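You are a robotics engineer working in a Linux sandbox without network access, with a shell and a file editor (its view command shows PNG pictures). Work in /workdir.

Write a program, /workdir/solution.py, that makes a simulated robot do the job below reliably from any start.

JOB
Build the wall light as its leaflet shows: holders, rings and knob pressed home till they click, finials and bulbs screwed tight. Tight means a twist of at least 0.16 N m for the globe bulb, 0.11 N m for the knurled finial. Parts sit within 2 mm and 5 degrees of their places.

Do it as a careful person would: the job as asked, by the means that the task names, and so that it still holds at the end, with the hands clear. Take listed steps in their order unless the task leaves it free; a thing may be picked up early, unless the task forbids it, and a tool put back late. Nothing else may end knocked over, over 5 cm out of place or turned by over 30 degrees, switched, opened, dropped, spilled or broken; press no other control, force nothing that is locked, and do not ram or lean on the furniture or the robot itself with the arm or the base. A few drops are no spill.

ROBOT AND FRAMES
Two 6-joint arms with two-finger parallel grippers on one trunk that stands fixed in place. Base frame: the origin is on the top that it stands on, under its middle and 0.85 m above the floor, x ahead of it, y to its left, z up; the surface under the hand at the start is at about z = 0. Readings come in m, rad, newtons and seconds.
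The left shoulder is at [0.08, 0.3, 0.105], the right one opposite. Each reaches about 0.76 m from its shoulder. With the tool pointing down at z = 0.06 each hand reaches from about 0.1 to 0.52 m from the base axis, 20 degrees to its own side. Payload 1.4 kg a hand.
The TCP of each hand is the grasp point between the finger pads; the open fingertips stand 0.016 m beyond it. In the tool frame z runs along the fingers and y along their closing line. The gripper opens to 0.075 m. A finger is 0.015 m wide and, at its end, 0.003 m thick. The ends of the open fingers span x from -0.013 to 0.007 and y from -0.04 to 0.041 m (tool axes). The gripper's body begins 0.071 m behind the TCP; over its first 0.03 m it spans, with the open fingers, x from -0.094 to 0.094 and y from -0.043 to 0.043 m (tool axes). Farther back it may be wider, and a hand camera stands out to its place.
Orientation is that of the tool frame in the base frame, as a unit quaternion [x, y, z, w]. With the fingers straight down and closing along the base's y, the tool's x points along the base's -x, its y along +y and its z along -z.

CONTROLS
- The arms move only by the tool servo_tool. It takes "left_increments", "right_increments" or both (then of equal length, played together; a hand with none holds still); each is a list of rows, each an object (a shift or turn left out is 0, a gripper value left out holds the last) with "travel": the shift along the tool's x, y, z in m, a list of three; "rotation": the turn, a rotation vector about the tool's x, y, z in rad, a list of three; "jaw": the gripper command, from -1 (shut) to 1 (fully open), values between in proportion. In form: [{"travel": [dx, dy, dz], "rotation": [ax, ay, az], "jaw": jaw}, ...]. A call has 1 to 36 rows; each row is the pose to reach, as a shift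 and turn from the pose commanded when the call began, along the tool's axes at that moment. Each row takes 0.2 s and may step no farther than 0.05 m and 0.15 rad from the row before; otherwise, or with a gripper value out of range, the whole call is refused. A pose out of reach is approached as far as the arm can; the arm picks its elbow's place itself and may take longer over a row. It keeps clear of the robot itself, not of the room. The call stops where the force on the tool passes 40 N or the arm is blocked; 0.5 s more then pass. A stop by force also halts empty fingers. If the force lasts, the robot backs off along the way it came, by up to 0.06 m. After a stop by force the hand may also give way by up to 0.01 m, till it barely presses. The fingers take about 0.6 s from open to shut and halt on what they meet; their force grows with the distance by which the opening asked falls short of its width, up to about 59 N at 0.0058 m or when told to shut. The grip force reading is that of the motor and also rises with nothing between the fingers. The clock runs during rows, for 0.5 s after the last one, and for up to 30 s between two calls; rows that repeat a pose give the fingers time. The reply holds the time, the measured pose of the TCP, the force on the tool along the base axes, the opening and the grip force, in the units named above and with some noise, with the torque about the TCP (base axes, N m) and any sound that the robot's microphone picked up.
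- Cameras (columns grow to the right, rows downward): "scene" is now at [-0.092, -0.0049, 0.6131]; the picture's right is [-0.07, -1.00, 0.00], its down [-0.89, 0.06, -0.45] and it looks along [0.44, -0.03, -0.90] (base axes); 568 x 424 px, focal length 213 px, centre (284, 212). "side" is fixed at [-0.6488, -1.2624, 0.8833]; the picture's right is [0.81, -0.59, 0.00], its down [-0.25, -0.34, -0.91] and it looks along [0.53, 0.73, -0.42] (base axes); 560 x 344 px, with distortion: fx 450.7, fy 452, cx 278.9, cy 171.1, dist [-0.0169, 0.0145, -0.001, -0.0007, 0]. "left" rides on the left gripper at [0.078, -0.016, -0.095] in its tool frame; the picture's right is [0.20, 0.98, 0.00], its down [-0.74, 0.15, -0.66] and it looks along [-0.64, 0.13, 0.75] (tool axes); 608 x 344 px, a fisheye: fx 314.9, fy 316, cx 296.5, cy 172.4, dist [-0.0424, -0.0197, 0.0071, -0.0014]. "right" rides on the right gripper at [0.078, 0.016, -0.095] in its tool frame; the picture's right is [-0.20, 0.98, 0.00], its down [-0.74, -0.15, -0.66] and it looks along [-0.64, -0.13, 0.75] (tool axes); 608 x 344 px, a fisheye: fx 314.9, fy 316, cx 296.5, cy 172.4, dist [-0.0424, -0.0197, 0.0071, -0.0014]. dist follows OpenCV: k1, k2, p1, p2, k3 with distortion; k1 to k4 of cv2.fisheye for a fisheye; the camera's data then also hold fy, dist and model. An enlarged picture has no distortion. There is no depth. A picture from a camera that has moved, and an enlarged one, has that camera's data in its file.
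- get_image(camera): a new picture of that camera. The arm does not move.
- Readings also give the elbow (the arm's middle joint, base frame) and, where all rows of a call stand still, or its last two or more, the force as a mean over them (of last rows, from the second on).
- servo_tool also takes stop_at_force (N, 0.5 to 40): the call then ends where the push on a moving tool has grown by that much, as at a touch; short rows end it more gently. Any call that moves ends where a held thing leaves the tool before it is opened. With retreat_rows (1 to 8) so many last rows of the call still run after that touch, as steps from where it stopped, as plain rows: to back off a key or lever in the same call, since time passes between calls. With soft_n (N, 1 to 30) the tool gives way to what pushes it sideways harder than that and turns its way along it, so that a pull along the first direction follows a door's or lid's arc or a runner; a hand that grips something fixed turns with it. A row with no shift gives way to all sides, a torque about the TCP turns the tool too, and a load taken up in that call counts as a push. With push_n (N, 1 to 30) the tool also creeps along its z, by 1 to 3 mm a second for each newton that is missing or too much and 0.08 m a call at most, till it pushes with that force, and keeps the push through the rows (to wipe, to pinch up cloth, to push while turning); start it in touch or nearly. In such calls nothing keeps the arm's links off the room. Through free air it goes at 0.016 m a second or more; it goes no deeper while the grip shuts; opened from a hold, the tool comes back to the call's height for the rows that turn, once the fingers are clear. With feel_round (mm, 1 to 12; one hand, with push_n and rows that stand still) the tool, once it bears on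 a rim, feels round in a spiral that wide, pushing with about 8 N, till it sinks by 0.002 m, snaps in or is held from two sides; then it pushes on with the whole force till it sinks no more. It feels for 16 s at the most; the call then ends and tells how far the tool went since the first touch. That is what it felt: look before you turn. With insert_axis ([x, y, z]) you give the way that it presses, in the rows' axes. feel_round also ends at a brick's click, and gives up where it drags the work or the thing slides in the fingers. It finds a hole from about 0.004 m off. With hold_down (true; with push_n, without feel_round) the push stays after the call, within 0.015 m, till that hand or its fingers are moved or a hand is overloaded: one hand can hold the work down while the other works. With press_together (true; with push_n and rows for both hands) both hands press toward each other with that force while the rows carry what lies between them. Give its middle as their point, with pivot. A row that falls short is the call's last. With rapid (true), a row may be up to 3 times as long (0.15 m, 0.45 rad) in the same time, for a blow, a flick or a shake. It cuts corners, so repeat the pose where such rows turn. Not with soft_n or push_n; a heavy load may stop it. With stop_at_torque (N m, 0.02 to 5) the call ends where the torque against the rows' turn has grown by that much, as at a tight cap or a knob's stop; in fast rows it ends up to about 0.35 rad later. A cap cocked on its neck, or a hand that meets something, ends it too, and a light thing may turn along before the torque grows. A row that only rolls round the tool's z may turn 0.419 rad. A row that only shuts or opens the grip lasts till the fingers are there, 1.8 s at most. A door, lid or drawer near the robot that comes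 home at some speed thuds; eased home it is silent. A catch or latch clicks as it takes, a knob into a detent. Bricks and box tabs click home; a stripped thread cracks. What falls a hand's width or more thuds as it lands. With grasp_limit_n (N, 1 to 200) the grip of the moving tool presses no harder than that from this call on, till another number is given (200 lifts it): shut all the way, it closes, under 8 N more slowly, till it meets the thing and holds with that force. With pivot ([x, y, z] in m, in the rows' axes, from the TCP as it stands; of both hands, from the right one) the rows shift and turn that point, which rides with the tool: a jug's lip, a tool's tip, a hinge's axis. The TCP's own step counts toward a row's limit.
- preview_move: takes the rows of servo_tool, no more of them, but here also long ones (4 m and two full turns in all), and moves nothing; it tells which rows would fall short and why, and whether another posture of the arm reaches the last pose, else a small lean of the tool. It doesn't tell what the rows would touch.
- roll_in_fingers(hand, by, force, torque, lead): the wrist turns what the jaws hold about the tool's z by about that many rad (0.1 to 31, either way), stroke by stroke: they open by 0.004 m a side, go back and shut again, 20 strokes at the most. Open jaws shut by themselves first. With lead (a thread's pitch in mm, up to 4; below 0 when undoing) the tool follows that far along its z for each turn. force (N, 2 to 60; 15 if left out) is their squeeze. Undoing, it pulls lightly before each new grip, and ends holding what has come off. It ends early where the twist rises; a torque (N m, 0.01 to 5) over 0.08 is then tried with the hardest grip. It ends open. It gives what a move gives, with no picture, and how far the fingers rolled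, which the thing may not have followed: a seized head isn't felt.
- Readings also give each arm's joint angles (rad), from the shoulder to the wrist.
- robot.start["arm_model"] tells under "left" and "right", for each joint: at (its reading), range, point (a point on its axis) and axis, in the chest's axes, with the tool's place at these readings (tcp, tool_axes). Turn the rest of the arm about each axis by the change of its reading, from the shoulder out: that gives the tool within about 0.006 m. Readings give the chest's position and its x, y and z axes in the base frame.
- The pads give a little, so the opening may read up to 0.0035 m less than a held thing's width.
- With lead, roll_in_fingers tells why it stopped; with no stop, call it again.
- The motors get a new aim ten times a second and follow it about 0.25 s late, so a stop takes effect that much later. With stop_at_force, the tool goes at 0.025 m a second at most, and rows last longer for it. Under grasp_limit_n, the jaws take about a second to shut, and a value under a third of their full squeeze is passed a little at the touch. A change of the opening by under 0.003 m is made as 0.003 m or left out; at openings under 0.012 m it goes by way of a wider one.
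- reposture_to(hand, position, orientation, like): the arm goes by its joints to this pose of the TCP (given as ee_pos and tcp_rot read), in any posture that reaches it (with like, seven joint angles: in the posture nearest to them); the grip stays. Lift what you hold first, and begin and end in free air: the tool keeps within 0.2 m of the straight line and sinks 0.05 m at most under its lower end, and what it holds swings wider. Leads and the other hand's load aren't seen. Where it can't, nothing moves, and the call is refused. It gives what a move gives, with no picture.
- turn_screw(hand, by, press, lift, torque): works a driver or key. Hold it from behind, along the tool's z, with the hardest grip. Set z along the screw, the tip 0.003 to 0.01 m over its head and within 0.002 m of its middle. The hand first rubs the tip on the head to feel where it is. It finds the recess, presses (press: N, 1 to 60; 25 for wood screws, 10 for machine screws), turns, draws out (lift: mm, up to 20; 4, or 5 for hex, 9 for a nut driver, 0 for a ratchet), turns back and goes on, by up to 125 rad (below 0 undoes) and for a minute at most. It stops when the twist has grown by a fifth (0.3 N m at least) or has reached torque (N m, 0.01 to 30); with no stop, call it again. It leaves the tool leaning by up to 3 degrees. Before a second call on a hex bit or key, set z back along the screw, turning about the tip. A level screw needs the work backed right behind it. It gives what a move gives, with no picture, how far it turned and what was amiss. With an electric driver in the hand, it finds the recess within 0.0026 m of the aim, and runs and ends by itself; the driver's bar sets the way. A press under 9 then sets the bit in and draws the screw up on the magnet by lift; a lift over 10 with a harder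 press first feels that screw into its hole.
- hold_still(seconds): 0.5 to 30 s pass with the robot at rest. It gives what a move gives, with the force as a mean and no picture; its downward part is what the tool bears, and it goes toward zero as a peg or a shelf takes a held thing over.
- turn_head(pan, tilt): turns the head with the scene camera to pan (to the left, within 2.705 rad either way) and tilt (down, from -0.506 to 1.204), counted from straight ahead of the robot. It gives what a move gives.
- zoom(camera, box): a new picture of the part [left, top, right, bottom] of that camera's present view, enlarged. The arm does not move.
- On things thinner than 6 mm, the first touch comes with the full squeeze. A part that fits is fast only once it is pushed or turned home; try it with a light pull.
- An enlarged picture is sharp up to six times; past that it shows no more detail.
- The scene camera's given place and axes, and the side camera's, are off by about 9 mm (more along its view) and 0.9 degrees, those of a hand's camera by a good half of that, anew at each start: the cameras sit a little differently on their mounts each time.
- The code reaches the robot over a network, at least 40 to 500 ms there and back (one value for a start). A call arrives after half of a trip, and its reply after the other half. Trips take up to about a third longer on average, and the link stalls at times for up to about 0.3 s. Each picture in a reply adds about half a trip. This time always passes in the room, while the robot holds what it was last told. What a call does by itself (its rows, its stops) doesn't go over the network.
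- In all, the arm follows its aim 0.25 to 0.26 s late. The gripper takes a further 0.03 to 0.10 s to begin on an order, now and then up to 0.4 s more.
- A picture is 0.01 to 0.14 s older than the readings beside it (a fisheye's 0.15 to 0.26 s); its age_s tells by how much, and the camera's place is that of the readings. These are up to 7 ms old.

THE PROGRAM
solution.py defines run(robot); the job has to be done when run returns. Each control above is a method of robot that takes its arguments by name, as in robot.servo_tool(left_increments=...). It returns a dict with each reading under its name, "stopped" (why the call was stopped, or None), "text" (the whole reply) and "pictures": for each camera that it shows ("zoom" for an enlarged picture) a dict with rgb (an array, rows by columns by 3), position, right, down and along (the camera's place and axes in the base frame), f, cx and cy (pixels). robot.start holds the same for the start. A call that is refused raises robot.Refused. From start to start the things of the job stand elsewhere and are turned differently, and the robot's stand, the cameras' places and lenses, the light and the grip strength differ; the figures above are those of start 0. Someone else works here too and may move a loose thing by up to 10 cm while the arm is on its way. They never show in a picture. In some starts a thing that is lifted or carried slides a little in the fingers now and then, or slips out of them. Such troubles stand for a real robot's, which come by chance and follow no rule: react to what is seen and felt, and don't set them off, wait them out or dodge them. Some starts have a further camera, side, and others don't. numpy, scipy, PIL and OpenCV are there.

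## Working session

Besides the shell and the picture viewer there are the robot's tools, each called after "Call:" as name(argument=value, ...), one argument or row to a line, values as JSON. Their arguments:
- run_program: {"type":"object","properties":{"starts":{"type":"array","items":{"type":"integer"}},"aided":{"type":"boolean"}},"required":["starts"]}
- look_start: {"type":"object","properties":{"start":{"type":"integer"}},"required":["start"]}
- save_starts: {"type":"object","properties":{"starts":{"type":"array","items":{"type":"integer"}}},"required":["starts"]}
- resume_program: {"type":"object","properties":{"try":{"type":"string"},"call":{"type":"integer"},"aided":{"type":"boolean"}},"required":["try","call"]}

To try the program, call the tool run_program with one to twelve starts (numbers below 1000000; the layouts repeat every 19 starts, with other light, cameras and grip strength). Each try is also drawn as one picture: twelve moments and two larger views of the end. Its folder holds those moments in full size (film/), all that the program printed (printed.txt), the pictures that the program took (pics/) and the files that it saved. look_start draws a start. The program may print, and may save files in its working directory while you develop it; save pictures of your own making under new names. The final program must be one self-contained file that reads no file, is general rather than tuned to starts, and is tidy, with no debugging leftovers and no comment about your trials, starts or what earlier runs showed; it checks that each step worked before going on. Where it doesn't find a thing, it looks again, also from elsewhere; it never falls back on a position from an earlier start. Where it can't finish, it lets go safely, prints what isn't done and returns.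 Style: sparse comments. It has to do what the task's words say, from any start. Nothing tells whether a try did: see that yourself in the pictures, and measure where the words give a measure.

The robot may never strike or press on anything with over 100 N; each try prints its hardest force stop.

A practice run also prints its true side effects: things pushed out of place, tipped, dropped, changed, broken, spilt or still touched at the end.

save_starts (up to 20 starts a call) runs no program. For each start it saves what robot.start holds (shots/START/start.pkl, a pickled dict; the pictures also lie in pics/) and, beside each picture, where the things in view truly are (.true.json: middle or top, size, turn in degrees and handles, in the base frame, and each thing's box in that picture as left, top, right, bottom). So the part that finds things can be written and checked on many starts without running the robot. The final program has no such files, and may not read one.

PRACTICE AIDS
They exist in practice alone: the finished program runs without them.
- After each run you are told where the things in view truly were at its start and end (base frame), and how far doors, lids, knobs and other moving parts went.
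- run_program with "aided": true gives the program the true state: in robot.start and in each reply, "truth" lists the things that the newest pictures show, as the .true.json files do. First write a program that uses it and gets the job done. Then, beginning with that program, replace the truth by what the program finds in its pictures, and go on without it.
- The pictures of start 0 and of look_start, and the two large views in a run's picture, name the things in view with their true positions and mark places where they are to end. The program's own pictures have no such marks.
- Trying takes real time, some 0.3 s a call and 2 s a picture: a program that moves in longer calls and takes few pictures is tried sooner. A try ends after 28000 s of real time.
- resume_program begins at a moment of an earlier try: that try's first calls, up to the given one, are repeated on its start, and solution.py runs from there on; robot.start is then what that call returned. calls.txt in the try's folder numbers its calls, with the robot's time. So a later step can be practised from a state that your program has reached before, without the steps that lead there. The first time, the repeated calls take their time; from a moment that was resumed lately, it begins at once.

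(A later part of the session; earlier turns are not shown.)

```bash
cd /workdir && cat src/a_geom.py src/b_vision.py
```

```text
"""Builds the three-lamp wall light of the leaflet with a two-armed robot."""
import collections
import copy
import itertools
import math
import cv2
import numpy as np
from scipy.spatial.transform import Rotation

EX, EY, EZ = np.eye(3)
RAD = math.pi / 180


# ---------------------------------------------------------------- geometry

def vec(*v):
    return np.array(v, float)


def norm(v):
    return math.sqrt(float(np.dot(v, v)))


def unit(v):
    return np.asarray(v, float) / (norm(v) + 1e-12)


def cross(a, b):
    return np.array([a[1] * b[2] - a[2] * b[1], a[2] * b[0] - a[0] * b[2], a[0] * b[1] - a[1] * b[0]])


def rot(v):
    return cv2.Rodrigues(np.asarray(v, float))[0]


def rotvec(R):
    return Rotation.from_matrix(R[:3, :3]).as_rotvec()


def pose(R=None, p=None):
    T = np.eye(4)
    if R is not None:
        T[:3, :3] = R
    if p is not None:
        T[:3, 3] = p
    return T


def shift(x=0.0, y=0.0, z=0.0):
    return pose(p=(x, y, z))


def spin(angle):
    return pose(rot(EZ * angle))


def inv(T):
    return pose(T[:3, :3].T, -T[:3, :3].T @ T[:3, 3])


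def apply(T, points):
    return np.asarray(points) @ T[:3, :3].T + T[:3, 3]


def twist(v):
    return pose(rot(v[3:]), v[:3])


def untwist(T):
    return np.r_[T[:3, 3], rotvec(T)]


def rot_of(A, B):
    """The turn from A to B, in A's axes."""
    return cv2.Rodrigues(A[:3, :3].T @ B[:3, :3])[0].ravel()


def adjoint(T):
    """Takes a twist in the frame T to the frame that T is given in."""
    R = T[:3, :3]
    return np.block([[R, np.cross(T[:3, 3], R.T).T], [np.zeros((3, 3)), R]])


def between(a, b):
    """The shortest rotation that takes direction a to direction b."""
    axis = cross(a, b)
    return rot(unit(axis) * math.atan2(norm(axis), np.dot(a, b)))


def angle_of(a, b):
    return math.atan2(norm(cross(a, b)), np.dot(a, b))


def wrap(angle, period=2 * math.pi):
    return (angle + period / 2) % period - period / 2


def heading(angle):
    return vec(math.cos(angle), math.sin(angle), 0)


def along_axis(axis, p):
    """A frame at p whose z is the given axis."""
    axis = unit(axis)
    x = unit(cross(EY if abs(axis[1]) < 0.9 else EX, axis))
    return pose(np.c_[x, cross(axis, x), axis], p)


def blend(A, B, s):
    return pose(A[:3, :3] @ rot(s * rotvec(A[:3, :3].T @ B[:3, :3])), A[:3, 3] + s * (B[:3, 3] - A[:3, 3]))


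# -------------------------------------------------------------- kinematics

class Chain:
    """One arm: waist, three pitch joints, a sideways wrist joint and the roll."""
    UPPER, FORE, FORE_RISE, WRIST, TOOL, CRANK, OFFSET = 0.264, 0.245, 0.06, 0.074, 0.1663, 0.044, 0.02

    def __init__(self, model, chest):
        used = [0, 1, 3, 4, 5, 6]
        self.base = vec(*model['point'][0][:2], model['point'][1][2]) + chest
        self.side = -model['axis'][0][2]
        self.low, self.high = np.array(model['range'])[used].T
        self.used = used

    def frames(self, q):
        """Shoulder, elbow, the two wrist points and the tool's pose."""
        out, lateral = heading(-self.side * q[0]), heading(math.pi / 2 - self.side * q[0])
        link = lambda a: out * math.sin(a) + EZ * math.cos(a)
        shoulder = self.base + out * self.OFFSET
        elbow = shoulder + self.UPPER * link(q[1])
        wrist = elbow + self.FORE * link(q[1] + q[2]) + self.FORE_RISE * link(q[1] + q[2] - math.pi / 2)
        pitch = q[1] + q[2] + q[3]
        centre = wrist + self.WRIST * link(pitch)
        swing, roll = self.side * (q[4] - math.pi / 2), -self.side * q[5]
        z = link(pitch) * math.cos(swing) + lateral * math.sin(swing)
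        x0 = link(pitch + math.pi / 2)
        x = x0 * math.cos(roll) + cross(z, x0) * math.sin(roll)
        return shoulder, elbow, wrist, centre, pose(np.c_[x, cross(z, x), z], centre + self.TOOL * z + self.CRANK * x)

    def fk(self, q):
        return self.frames(q)[4]

    def ik(self, T):
        x, z = T[:3, 0], T[:3, 2]
        w = T[:3, 3] - self.TOOL * z - self.CRANK * x - self.base
        azimuth = math.atan2(w[1], w[0])
        out, lateral = heading(azimuth), heading(azimuth + math.pi / 2)
        swing = math.asin(max(-1, min(1, z @ lateral)))
        pitch = math.atan2(z @ out, z[2]) % (2 * math.pi)
        r = math.hypot(w[0], w[1]) - self.OFFSET - self.WRIST * math.sin(pitch)
        h = w[2] - self.WRIST * math.cos(pitch)
        fore, reach = math.hypot(self.FORE, self.FORE_RISE), math.hypot(r, h)
        c = (reach ** 2 - self.UPPER ** 2 - fore ** 2) / (2 * self.UPPER * fore)
        if abs(c) > 1:
            return None
        bend = math.acos(c)
        q1 = math.atan2(r, h) - math.atan2(fore * math.sin(bend), self.UPPER + fore * c)
        q2 = bend + math.atan2(self.FORE_RISE, self.FORE)
        x0 = out * math.cos(pitch) - EZ * math.sin(pitch)
        roll = math.atan2(x @ cross(z, x0), x @ x0)
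        return vec(-self.side * azimuth, q1, q2, pitch - q1 - q2, self.side * swing + math.pi / 2, -self.side * roll)

    def axes(self, q):
        """A point on each joint's axis, the axes, and the tool's pose."""
        shoulder, elbow, wrist, centre, T = self.frames(q)
        lateral = heading(math.pi / 2 - self.side * q[0])
        axes = [-self.side * EZ, lateral, lateral, lateral, self.side * cross(centre - wrist, lateral) / self.WRIST,
                -self.side * T[:3, 2]]
        return np.array([self.base, shoulder, elbow, wrist, centre, centre]), np.array(axes), T

    def jacobian(self, q):
        """Shift of the TCP and turn of the tool, in the base's axes, for each joint."""
        points, axes, T = self.axes(q)
        return np.c_[np.cross(axes, T[:3, 3] - points), axes].T

    def weight(self, q):
        """Roughly the torque of gravity on each joint."""
        points, axes, T = self.axes(q)
        centres = np.r_[(points[1:4] + points[2:5]) / 2, [apply(T, (-0.044, 0, -0.11))]]
        loads = vec(1.2, 1.0, 0.75, 0.8) * 9.8
        moments = [loads[j:] @ (centres[j:] - points[j + 1]) for j in range(4)]
        return vec(0, *(m[0] * a[1] - m[1] * a[0] for m, a in zip(moments, axes[1:])), 0)

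    def margin(self, q):
        return -1.0 if q is None else min((q - self.low).min(), (self.high - q).min())


def tool_pose(p, yaw, lean=0.0):
    """Fingers down, the camera looking along yaw; lean tips the fingers that way."""
    return pose(rot(EZ * yaw) @ rot(EY * (math.pi - lean)), p)


# ------------------------------------------------------------------ vision

GREY, BLUE, GREEN, RED = vec(.33, .34, .33), vec(0, 0, 1), vec(0, 1, 0), vec(1, 0, 0)
WARM, ORANGE, ANY = vec(.6, .4, -1), vec(1, -.4, -.6), vec(0, 0, 0)
WOOD = vec(205, 166, 108)
AROUND = np.array([unit(v) for v in itertools.product((-1, 0, 1), repeat=3) if any(v)])


def camera_pose(picture):
    u, _, v = np.linalg.svd(np.c_[picture['right'], picture['down'], picture['along']])
    return pose(u @ v, picture['position'])


class View:
    """A pinhole picture; T is the best guess of the camera's pose."""

    def __init__(self, picture):
        self.rgb = picture['rgb']
        self.f, self.centre = picture['f'], vec(picture['cx'] - 0.5, picture['cy'] - 0.5)
        self.T = self.told = camera_pose(picture)
        self.size = vec(self.rgb.shape[1], self.rgb.shape[0])
        self.blocked = np.zeros(self.rgb.shape[:2], np.uint8)
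        self.layers, self.cov, self.wood = {}, np.zeros((6, 6)), WOOD

    def reduced(self, k):
        small = copy.copy(self)
        small.size, small.f, small.centre, small.layers = self.size // k, self.f / k, (self.centre + 0.5) / k - 0.5, {}
        w, h = small.size.astype(int)
        small.rgb = cv2.resize(self.rgb[:h * k, :w * k], (w, h), interpolation=cv2.INTER_AREA)
        small.blocked = self.blocked[k // 2::k, k // 2::k][:h, :w].copy()
        return small

    def wood_colour(self):
        """The colour of the bench top as this camera shows it."""
        uv = self.project([(x, y, 0) for x in np.arange(0.02, 0.44, 0.008) for y in np.arange(-0.5, 0.7, 0.008)])
        colours = sample(self.rgb, uv[self.usable(uv)][None])[0].astype(float)
        t = np.log(colours + 8)
        colours = colours[(t[:, 1] - t[:, 2] > 0.25) & (t[:, 0] - t[:, 1] > 0.06) & (t[:, 1] > 4.5)]
        return np.median(colours[colours[:, 1] >= np.median(colours[:, 1])], 0) if len(colours) > 100 else None

    def tint(self, name):
        """Which pixels have this colour, judged against the wood."""
        if name not in self.layers:
            rgb = cv2.GaussianBlur(self.rgb.astype(np.float32), (0, 0), 0.9) * (WOOD / self.wood).astype(np.float32)
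            t = np.log(rgb + 8) - np.log(WOOD + 8).astype(np.float32)
            red, yellow, light = t[..., 0] - t[..., 1], t[..., 1] - t[..., 2], t[..., 1]
            shade = np.minimum(light, 0)
            redder, yellower = red + 0.3 * shade, yellow + 0.4 * shade
            green = (red < -0.29) & (yellow > -0.37) & (yellow < 0.1) & (light > -1.3)
            brass = ((yellower > 0.17) & (redder < 0.16 + 0.3 * yellower)) | ((yellow > 0.12) & (red < -0.08)) | (yellow > 0.5)
            self.layers.update(
                green=green, white=(yellow < -0.18) & (red > -0.29) & (light > -0.4),
                black=(light < -1.05) | ((light < -0.3) & (yellow < -0.27) & (red > -0.29)),
                shiny=brass | (cv2.GaussianBlur(self.rgb[..., 1], (3, 3), 0) > 243),
                amber=(redder > 0.07) & (yellower > 0.03) & (light > -0.9),
                wood=(abs(redder + 0.02) < 0.11) & (yellower < 0.17) & (yellower > -0.2) & (light > -0.9))
        return self.layers[name]

    def doubt(self, T, spread):
        """The twists by which a thing at T may seem off: its own spread and the camera's."""
        A = adjoint(inv(T))
        return np.linalg.cholesky(A @ self.cov @ A.T + spread @ spread.T + 1e-12 * np.eye(6))

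    def tone(self, blur=0.8):
        if blur not in self.layers:
            self.layers[blur] = cv2.GaussianBlur(np.log(self.rgb.astype(np.float32) + 25), (0, 0), blur)
        return self.layers[blur]

    def response(self, cue, slack):
        """For 16 directions: is there an edge of this cue within slack pixels? At half size."""
        key = tuple(cue), slack
        if key not in self.layers:
            gx, gy = (cv2.Sobel(self.tone(), cv2.CV_32F, *d, scale=0.25) for d in ((1, 0), (0, 1)))
            if cue.any():
                gx, gy = gx @ cue.astype(np.float32), gy @ cue.astype(np.float32)
            else:
                k = (gx * gx + gy * gy).argmax(2)[..., None]
                gx, gy = np.take_along_axis(gx, k, 2)[..., 0], np.take_along_axis(gy, k, 2)[..., 0]
            size, way = cv2.cartToPolar(gx, gy)
            size = np.clip((size - 0.04) / 0.16, 0, 1) * (self.blocked == 0)
            disc = cv2.getStructuringElement(cv2.MORPH_ELLIPSE, (2 * slack + 1,) * 2)
            maps = []
            for k in range(16):
                agree = np.cos(way - np.float32(k * math.pi / 8))
                m = (255 * size * np.clip(((agree if cue.any() else abs(agree)) - 0.85) / 0.1, 0, 1)).astype(np.uint8)
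                maps.append(cv2.blur(cv2.dilate(m, disc), (slack | 1,) * 2)[::2, ::2])
            self.layers[key] = np.array(maps)
        return self.layers[key]

    def pixels(self, points):
        points = np.asarray(points)
        return self.f * points[..., :2] / np.maximum(points[..., 2:], 1e-4) + self.centre

    def project(self, points):
        return self.pixels(apply(inv(self.T), points))

    def rays(self, uv):
        xy = (np.asarray(uv, float) - self.centre) / self.f
        return np.concatenate([xy, np.ones(xy.shape[:-1] + (1,))], -1)

    def on_level(self, uv, z):
        d = self.rays(uv) @ self.T[:3, :3].T
        return self.T[:3, 3] + d * ((z - self.T[2, 3]) / d[..., 2:])

    def block(self, points, radius=0.0):
        """Masks the hull of balls round these points."""
        p = (apply(inv(self.T), points)[:, None] + radius * AROUND).reshape(-1, 3)
        p = p[p[:, 2] > 0.01]
        if len(p):
            cv2.fillConvexPoly(self.blocked, cv2.convexHull(self.pixels(p).clip(-9000, 9000).astype(np.int32)), 1)

    def usable(self, uv, border=3):
        ok = ((uv >= border) & (uv < self.size - 1 - border)).all(-1)
        ij = np.where(ok[..., None], uv, 0).astype(int)
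        return ok & (self.blocked[ij[..., 1], ij[..., 0]] == 0)


def sample(image, uv):
    uv = np.asarray(uv, np.float32)
    return cv2.remap(image, uv[..., 0], uv[..., 1], cv2.INTER_LINEAR, borderMode=cv2.BORDER_REPLICATE)


class Shape:
    """Edges to look for and the solids that may hide them. An edge's cue is the colour mix that rises inwards."""

    def __init__(self):
        self.fixed, self.turned, self.solids = [], [], []

    def edge(self, points, tangents, inward, cue, front=0.0, back=0.0):
        """It is seen where the normal front faces the eye or the normal back does, but not both."""
        self.fixed.append((points, *(np.broadcast_to(v, points.shape) for v in (tangents, inward, cue, front, back))))
        return self

    def line(self, a, b, inward, cue, step=0.002, front=0.0, back=0.0):
        a, b = vec(*a), vec(*b)
        n = max(2, int(norm(b - a) / step))
        return self.edge(a + np.outer((np.arange(n) + 0.5) / n, b - a), unit(b - a), inward, cue, front, back)

    def oblong(self, half_x, half_y, z, cue, y=0.0, trim=0.002, between=None):
        """With between, it is a silhouette: the crease of two faces whose normals rise by these angles."""
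        for out, along, a, b, step in ((EY, EX, half_y, half_x, 0.003), (EX, EY, half_x, half_y, 0.0015)):
            for s in (-1, 1):
                middle, half = vec(0, y, z) + s * a * out, (b - trim) * along
                faces = [s * out * math.cos(e) + EZ * math.sin(e) for e in between or ()]
                self.line(middle - half, middle + half, -unit(sum(faces)) if faces else -s * out, cue, step, *faces)
        return self

    def circle(self, r, z, cue, at=(0, 0), n=48, side=0, face=0, faces=None):
        """With side it counts only on the near (1) or far half, with face only when seen from above (1) or below."""
        a = np.linspace(0, 2 * math.pi, n, endpoint=False)
        out = np.c_[np.cos(a), np.sin(a), 0 * a]
        normals = [nr * out + nz * EZ for nr, nz in faces or [(side, face)]]
        return self.edge(vec(*at, z) + r * out, np.c_[-out[:, 1], out[:, 0], 0 * a], -sum(normals) if faces else -out,
                         cue, *normals)

    def outline(self, profile, cue, at=(0, 0), step=0.0014):
        """The silhouette of a round body with the given (radius, height) profile, from the bottom up."""
        profile = np.array(profile, float)
        normals = [unit((dz, -dr)) for dr, dz in np.diff(profile, axis=0)]
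        for (r, z), a, b in zip(profile[1:-1], normals, normals[1:]):
            if a[0] * b[1] - a[1] * b[0] > 0:
                self.circle(r, z, cue, at, max(12, int(2 * math.pi * r / step)), faces=(a, b))
        self.turned.append((profile, cue, vec(*at, 0), step))
        return self

    def block(self, low, high):
        self.solids.append(('block', vec(*low), vec(*high)))
        return self

    def tube(self, inner, outer, low, high, at=(0, 0)):
        self.solids.append(('tube', vec(*at), inner, outer, low, high))
        return self

    def ball(self, r, z, at=(0, 0)):
        self.solids.append(('ball', vec(*at, z), r))
        return self

    def add(self, other, x=0.0, y=0.0, z=0.0, edges=True):
        d = vec(x, y, z)
        if edges:
            self.fixed += [(g[0] + d,) + g[1:] for g in other.fixed]
            self.turned += [(profile + (0, z), c, at + (x, y, 0), step) for profile, c, at, step in other.turned]
        for s in other.solids:
            self.solids.append((s[0], s[1] + d, s[2] + d) if s[0] == 'block' else (s[0], s[1] + d, s[2])
                               if s[0] == 'ball' else (s[0], s[1] + d[:2], s[2], s[3], s[4] + z, s[5] + z))
        return self

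    def hides(self, points, eye):
        rays = eye - points
        length = np.linalg.norm(rays, axis=1)
        rays = rays / length[:, None] + 1e-9
        hidden = np.zeros(len(points), bool)
        slack = 0.0003

        def slab(low, high, axis):
            a, b = (low + slack - points[:, axis]) / rays[:, axis], (high - slack - points[:, axis]) / rays[:, axis]
            return np.minimum(a, b), np.maximum(a, b)

        def within(centre, r):
            o, d = points[:, :len(centre)] - centre, rays[:, :len(centre)]
            a, b = (d * d).sum(1), (o * d).sum(1)
            disc = b * b - a * ((o * o).sum(1) - r * r)
            root = np.sqrt(np.maximum(disc, 0))
            return np.where(disc > 0, (-b - root) / a, 9), np.where(disc > 0, (-b + root) / a, -9)

        for s in self.solids:
            if s[0] == 'block':
                spans = [slab(s[1][k], s[2][k], k) for k in range(3)]
            elif s[0] == 'ball':
                spans = [within(s[1], s[2] - slack)]
            else:
                spans = [slab(s[4], s[5], 2), within(s[1], s[3] - slack)]
            first = np.max([a for a, _ in spans] + [0 * length], 0)
            last = np.min([b for _, b in spans] + [length], 0)
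            hit = last > first
            if s[0] == 'tube' and s[2] > 0:
                a, b = within(s[1], s[2] + slack)
                hit &= (first < a) | (last > b)
            hidden |= hit
        return hidden

    def edges(self, eye):
        """Points, tangents, inward directions and cues of the edges seen from eye."""
        groups = list(self.fixed)
        for profile, cue, at, step in self.turned:
            e = eye - at
            far, bearing = math.hypot(e[0], e[1]) + 1e-9, math.atan2(e[1], e[0])
            for (r0, z0), (r1, z1) in zip(profile[:-1], profile[1:]):
                span = math.hypot(r1 - r0, z1 - z0)
                nr, nz = (z1 - z0) / span, (r0 - r1) / span
                c = (nr * r0 - nz * (e[2] - z0)) / (nr * far + 1e-12)
                if abs(c) >= 0.995:
                    continue
                n = max(1, round(span / step))
                s = (np.arange(n)[:, None] + 0.5) / n
                for a in (bearing + math.acos(c), bearing - math.acos(c)):
                    out = heading(a)
                    groups.append((at + out * (r0 + s * (r1 - r0)) + EZ * (z0 + s * (z1 - z0)),
                                   np.tile(unit(out * (r1 - r0) + EZ * (z1 - z0)), (n, 1)),
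                                   np.tile(-out * nr - EZ * nz, (n, 1)), np.tile(cue, (n, 1)), *np.zeros((2, n, 3))))
        points, tangents, inward, cues, front, back = (np.concatenate(g) for g in zip(*groups))
        seen = np.flatnonzero((((eye - points) * front).sum(1) >= 0) != (((eye - points) * back).sum(1) > 0))
        seen = seen[~self.hides(points[seen], eye)]
        return points[seen], tangents[seen], inward[seen], cues[seen]


class Trace:
    """The visible edges of a shape in a picture; C is the shape's pose in the camera's frame."""

    def __init__(self, view, shape, C, cover=None, clip=True):
        eye = inv(C)[:3, 3]
        points, tangents, inward, cues = shape.edges(eye)
        inside = apply(C, points)
        uv = view.pixels(inside)
        keep = inside[:, 2] > 0.02
        if clip:
            keep &= view.usable(uv)
        for other, D in cover or ():
            keep &= ~other.hides(apply(inv(D), inside), inv(D)[:3, 3])
        t = view.pixels(apply(C, points + 1e-4 * tangents)) - uv
        normal = np.c_[-t[:, 1], t[:, 0]] / (np.linalg.norm(t, axis=1)[:, None] + 1e-12)
        normal *= np.where(((view.pixels(apply(C, points + 1e-4 * inward)) - uv) * normal).sum(1) < 0, -1, 1)[:, None]
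        self.view, self.total = view, len(points)
        self.points, self.uv, self.normal, self.cues = points[keep], uv[keep], normal[keep], cues[keep]

    def search(self, reach):
        """Offsets along the normals to the likeliest edges, and their contrast."""
        steps = np.arange(-math.ceil(reach) - 2, math.ceil(reach) + 3, 1.0)
        along = np.c_[self.normal[:, 1], -self.normal[:, 0]]
        grid = self.uv[:, None] + steps[None, :, None] * self.normal[:, None]
        tone = self.view.tone()
        rows = sum(sample(tone, grid + k * along[:, None]) for k in (-1.2, 0, 1.2)) / 3
        rise = rows[:, 2:] - rows[:, :-2]
        free = ~self.cues.any(1)
        g = np.where(free[:, None], 0.6 * np.linalg.norm(rise, axis=2), np.einsum('nsc,nc->ns', rise, self.cues))
        g = g * self.view.usable(grid[:, 1:-1], 0)
        peak = (g[:, 1:-1] >= g[:, :-2]) & (g[:, 1:-1] > g[:, 2:])
        score = np.sqrt(np.clip(g[:, 1:-1], 0, 0.4)) * peak * np.exp(-0.5 * (steps[2:-2] / reach) ** 2)
        k, i = score.argmax(1), np.arange(len(g))
        a, b, c = g[i, k], g[i, k + 1], g[i, k + 2]
        offset = steps[k + 2] + np.clip(0.5 * (a - c) / np.minimum(a - 2 * b + c, -1e-6), -1, 1)
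        return offset, np.where(score[i, k] > 0, b, 0)

    def slopes(self, C):
        """How the edges move along their normals as the shape shifts and turns in its own frame."""
        p = apply(C, self.points)
        n = self.view.f / p[:, 2:] * np.c_[self.normal, -(self.normal * p[:, :2]).sum(1) / p[:, 2]] @ C[:3, :3]
        return np.c_[n, np.cross(self.points, n)]


def seek(view, shape, C, spread, cover=None, tries=3000, best=4):
    """The likeliest poses near C; spread's columns are the twists by which C may be off."""
    trace = Trace(view, shape, C, cover, clip=False)
    if len(trace.points) < 8:
        return []
    rng = np.random.default_rng(len(trace.points))
    pick = rng.permutation(len(trace.points))[:260]
    points, cues = trace.points[pick].astype(np.float32), trace.cues[pick]
    ways = np.round(np.arctan2(trace.normal[pick, 1], trace.normal[pick, 0]) / (math.pi / 8)).astype(int) % 16
    kinds, kind = np.unique(cues, axis=0, return_inverse=True)
    moves = np.sqrt(np.median(((trace.slopes(C) @ spread) ** 2).sum(1)))

    def score(twists, slack):
        R = (C[:3, :3] @ Rotation.from_rotvec(twists[:, 3:]).as_matrix()).astype(np.float32)
        uv = view.pixels(points @ R.transpose(0, 2, 1) + apply(C, twists[:, :3]).astype(np.float32)[:, None])
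        seen = view.usable(uv)
        ij = (np.where(seen[..., None], uv + 1, 0) / 2).astype(int)
        maps = np.array([view.response(c, slack) for c in kinds])
        hits = maps[kind.ravel(), ways, ij[..., 1], ij[..., 0]] / 255
        return np.where(seen, hits, 0.25).mean(1)

    z = rng.normal(size=(tries, spread.shape[1]))
    z[0] = 0
    scale = 1.0
    for count in (40, 20, 10, best):
        slack = min((2, 4, 8), key=lambda s: abs(s - 0.3 * moves * scale))
        value = score(z @ spread.T, slack) - 0.003 * (z * z).sum(1)
        kept = []
        for i in np.argsort(-value)[:600]:
            if not kept or ((z[kept] - z[i]) ** 2).sum(1).min() > 0.1:
                kept.append(i)
                if len(kept) == count:
                    break
        leaders = z[kept]
        scale *= 0.42
        z = np.r_[leaders, np.repeat(leaders, tries // (2 * len(kept)), 0)]
        z[len(kept):] += scale * rng.normal(size=z[len(kept):].shape)
    return [C @ twist(spread @ v) for v in leaders]


class Fit:
    """A shape's pose C in the camera's frame, drawn to the picture's edges but held near a guess."""

    def __init__(self, view, shape, C, guess, spread, cover=None, reaches=(7, 5, 3, 2, 2)):
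        self.view, self.C, self.quality, self.count, self.info = view, C, 0.0, 0, np.zeros((6, 6))
        stiffness = np.linalg.inv(spread @ spread.T + 1e-13 * np.eye(6))
        for reach in reaches:
            trace = Trace(view, shape, self.C, cover)
            if len(trace.points) < 12:
                self.quality = 0.0
                return
            offset, contrast = trace.search(reach)
            J, away, step = trace.slopes(self.C), untwist(inv(guess) @ self.C), np.zeros(6)
            sure = np.clip((contrast - 0.03) / 0.1, 0, 1) * 2 / reach
            for _ in range(4):
                weight = sure / (1 + ((offset - J @ step) / (0.3 * reach)) ** 2) ** 2
                self.info = J.T @ (J * weight[:, None])
                step = np.linalg.solve(self.info + stiffness, J.T @ (weight * offset) - stiffness @ away)
            self.C = self.C @ twist(step)
            good = (abs(offset - J @ step) < 1.2) & (contrast > 0.05)
            self.quality, self.count = good.sum() / max(len(good), 0.35 * trace.total), int(good.sum())
        self.T = view.T @ self.C


def find(view, shape, T, spread, cover=None, tries=3000, best=4):
    """The best fit of a shape thought to be at T, or None."""
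    C, spread = inv(view.T) @ T, view.doubt(T, spread)
    starts = seek(view, shape, C, spread, cover, tries, best) if tries else []
    fits = [Fit(view, shape, D, C, spread, cover) for D in starts + [C]]
    fit = max(fits, key=lambda f: f.quality)
    return fit if fit.quality > 0 else None
```

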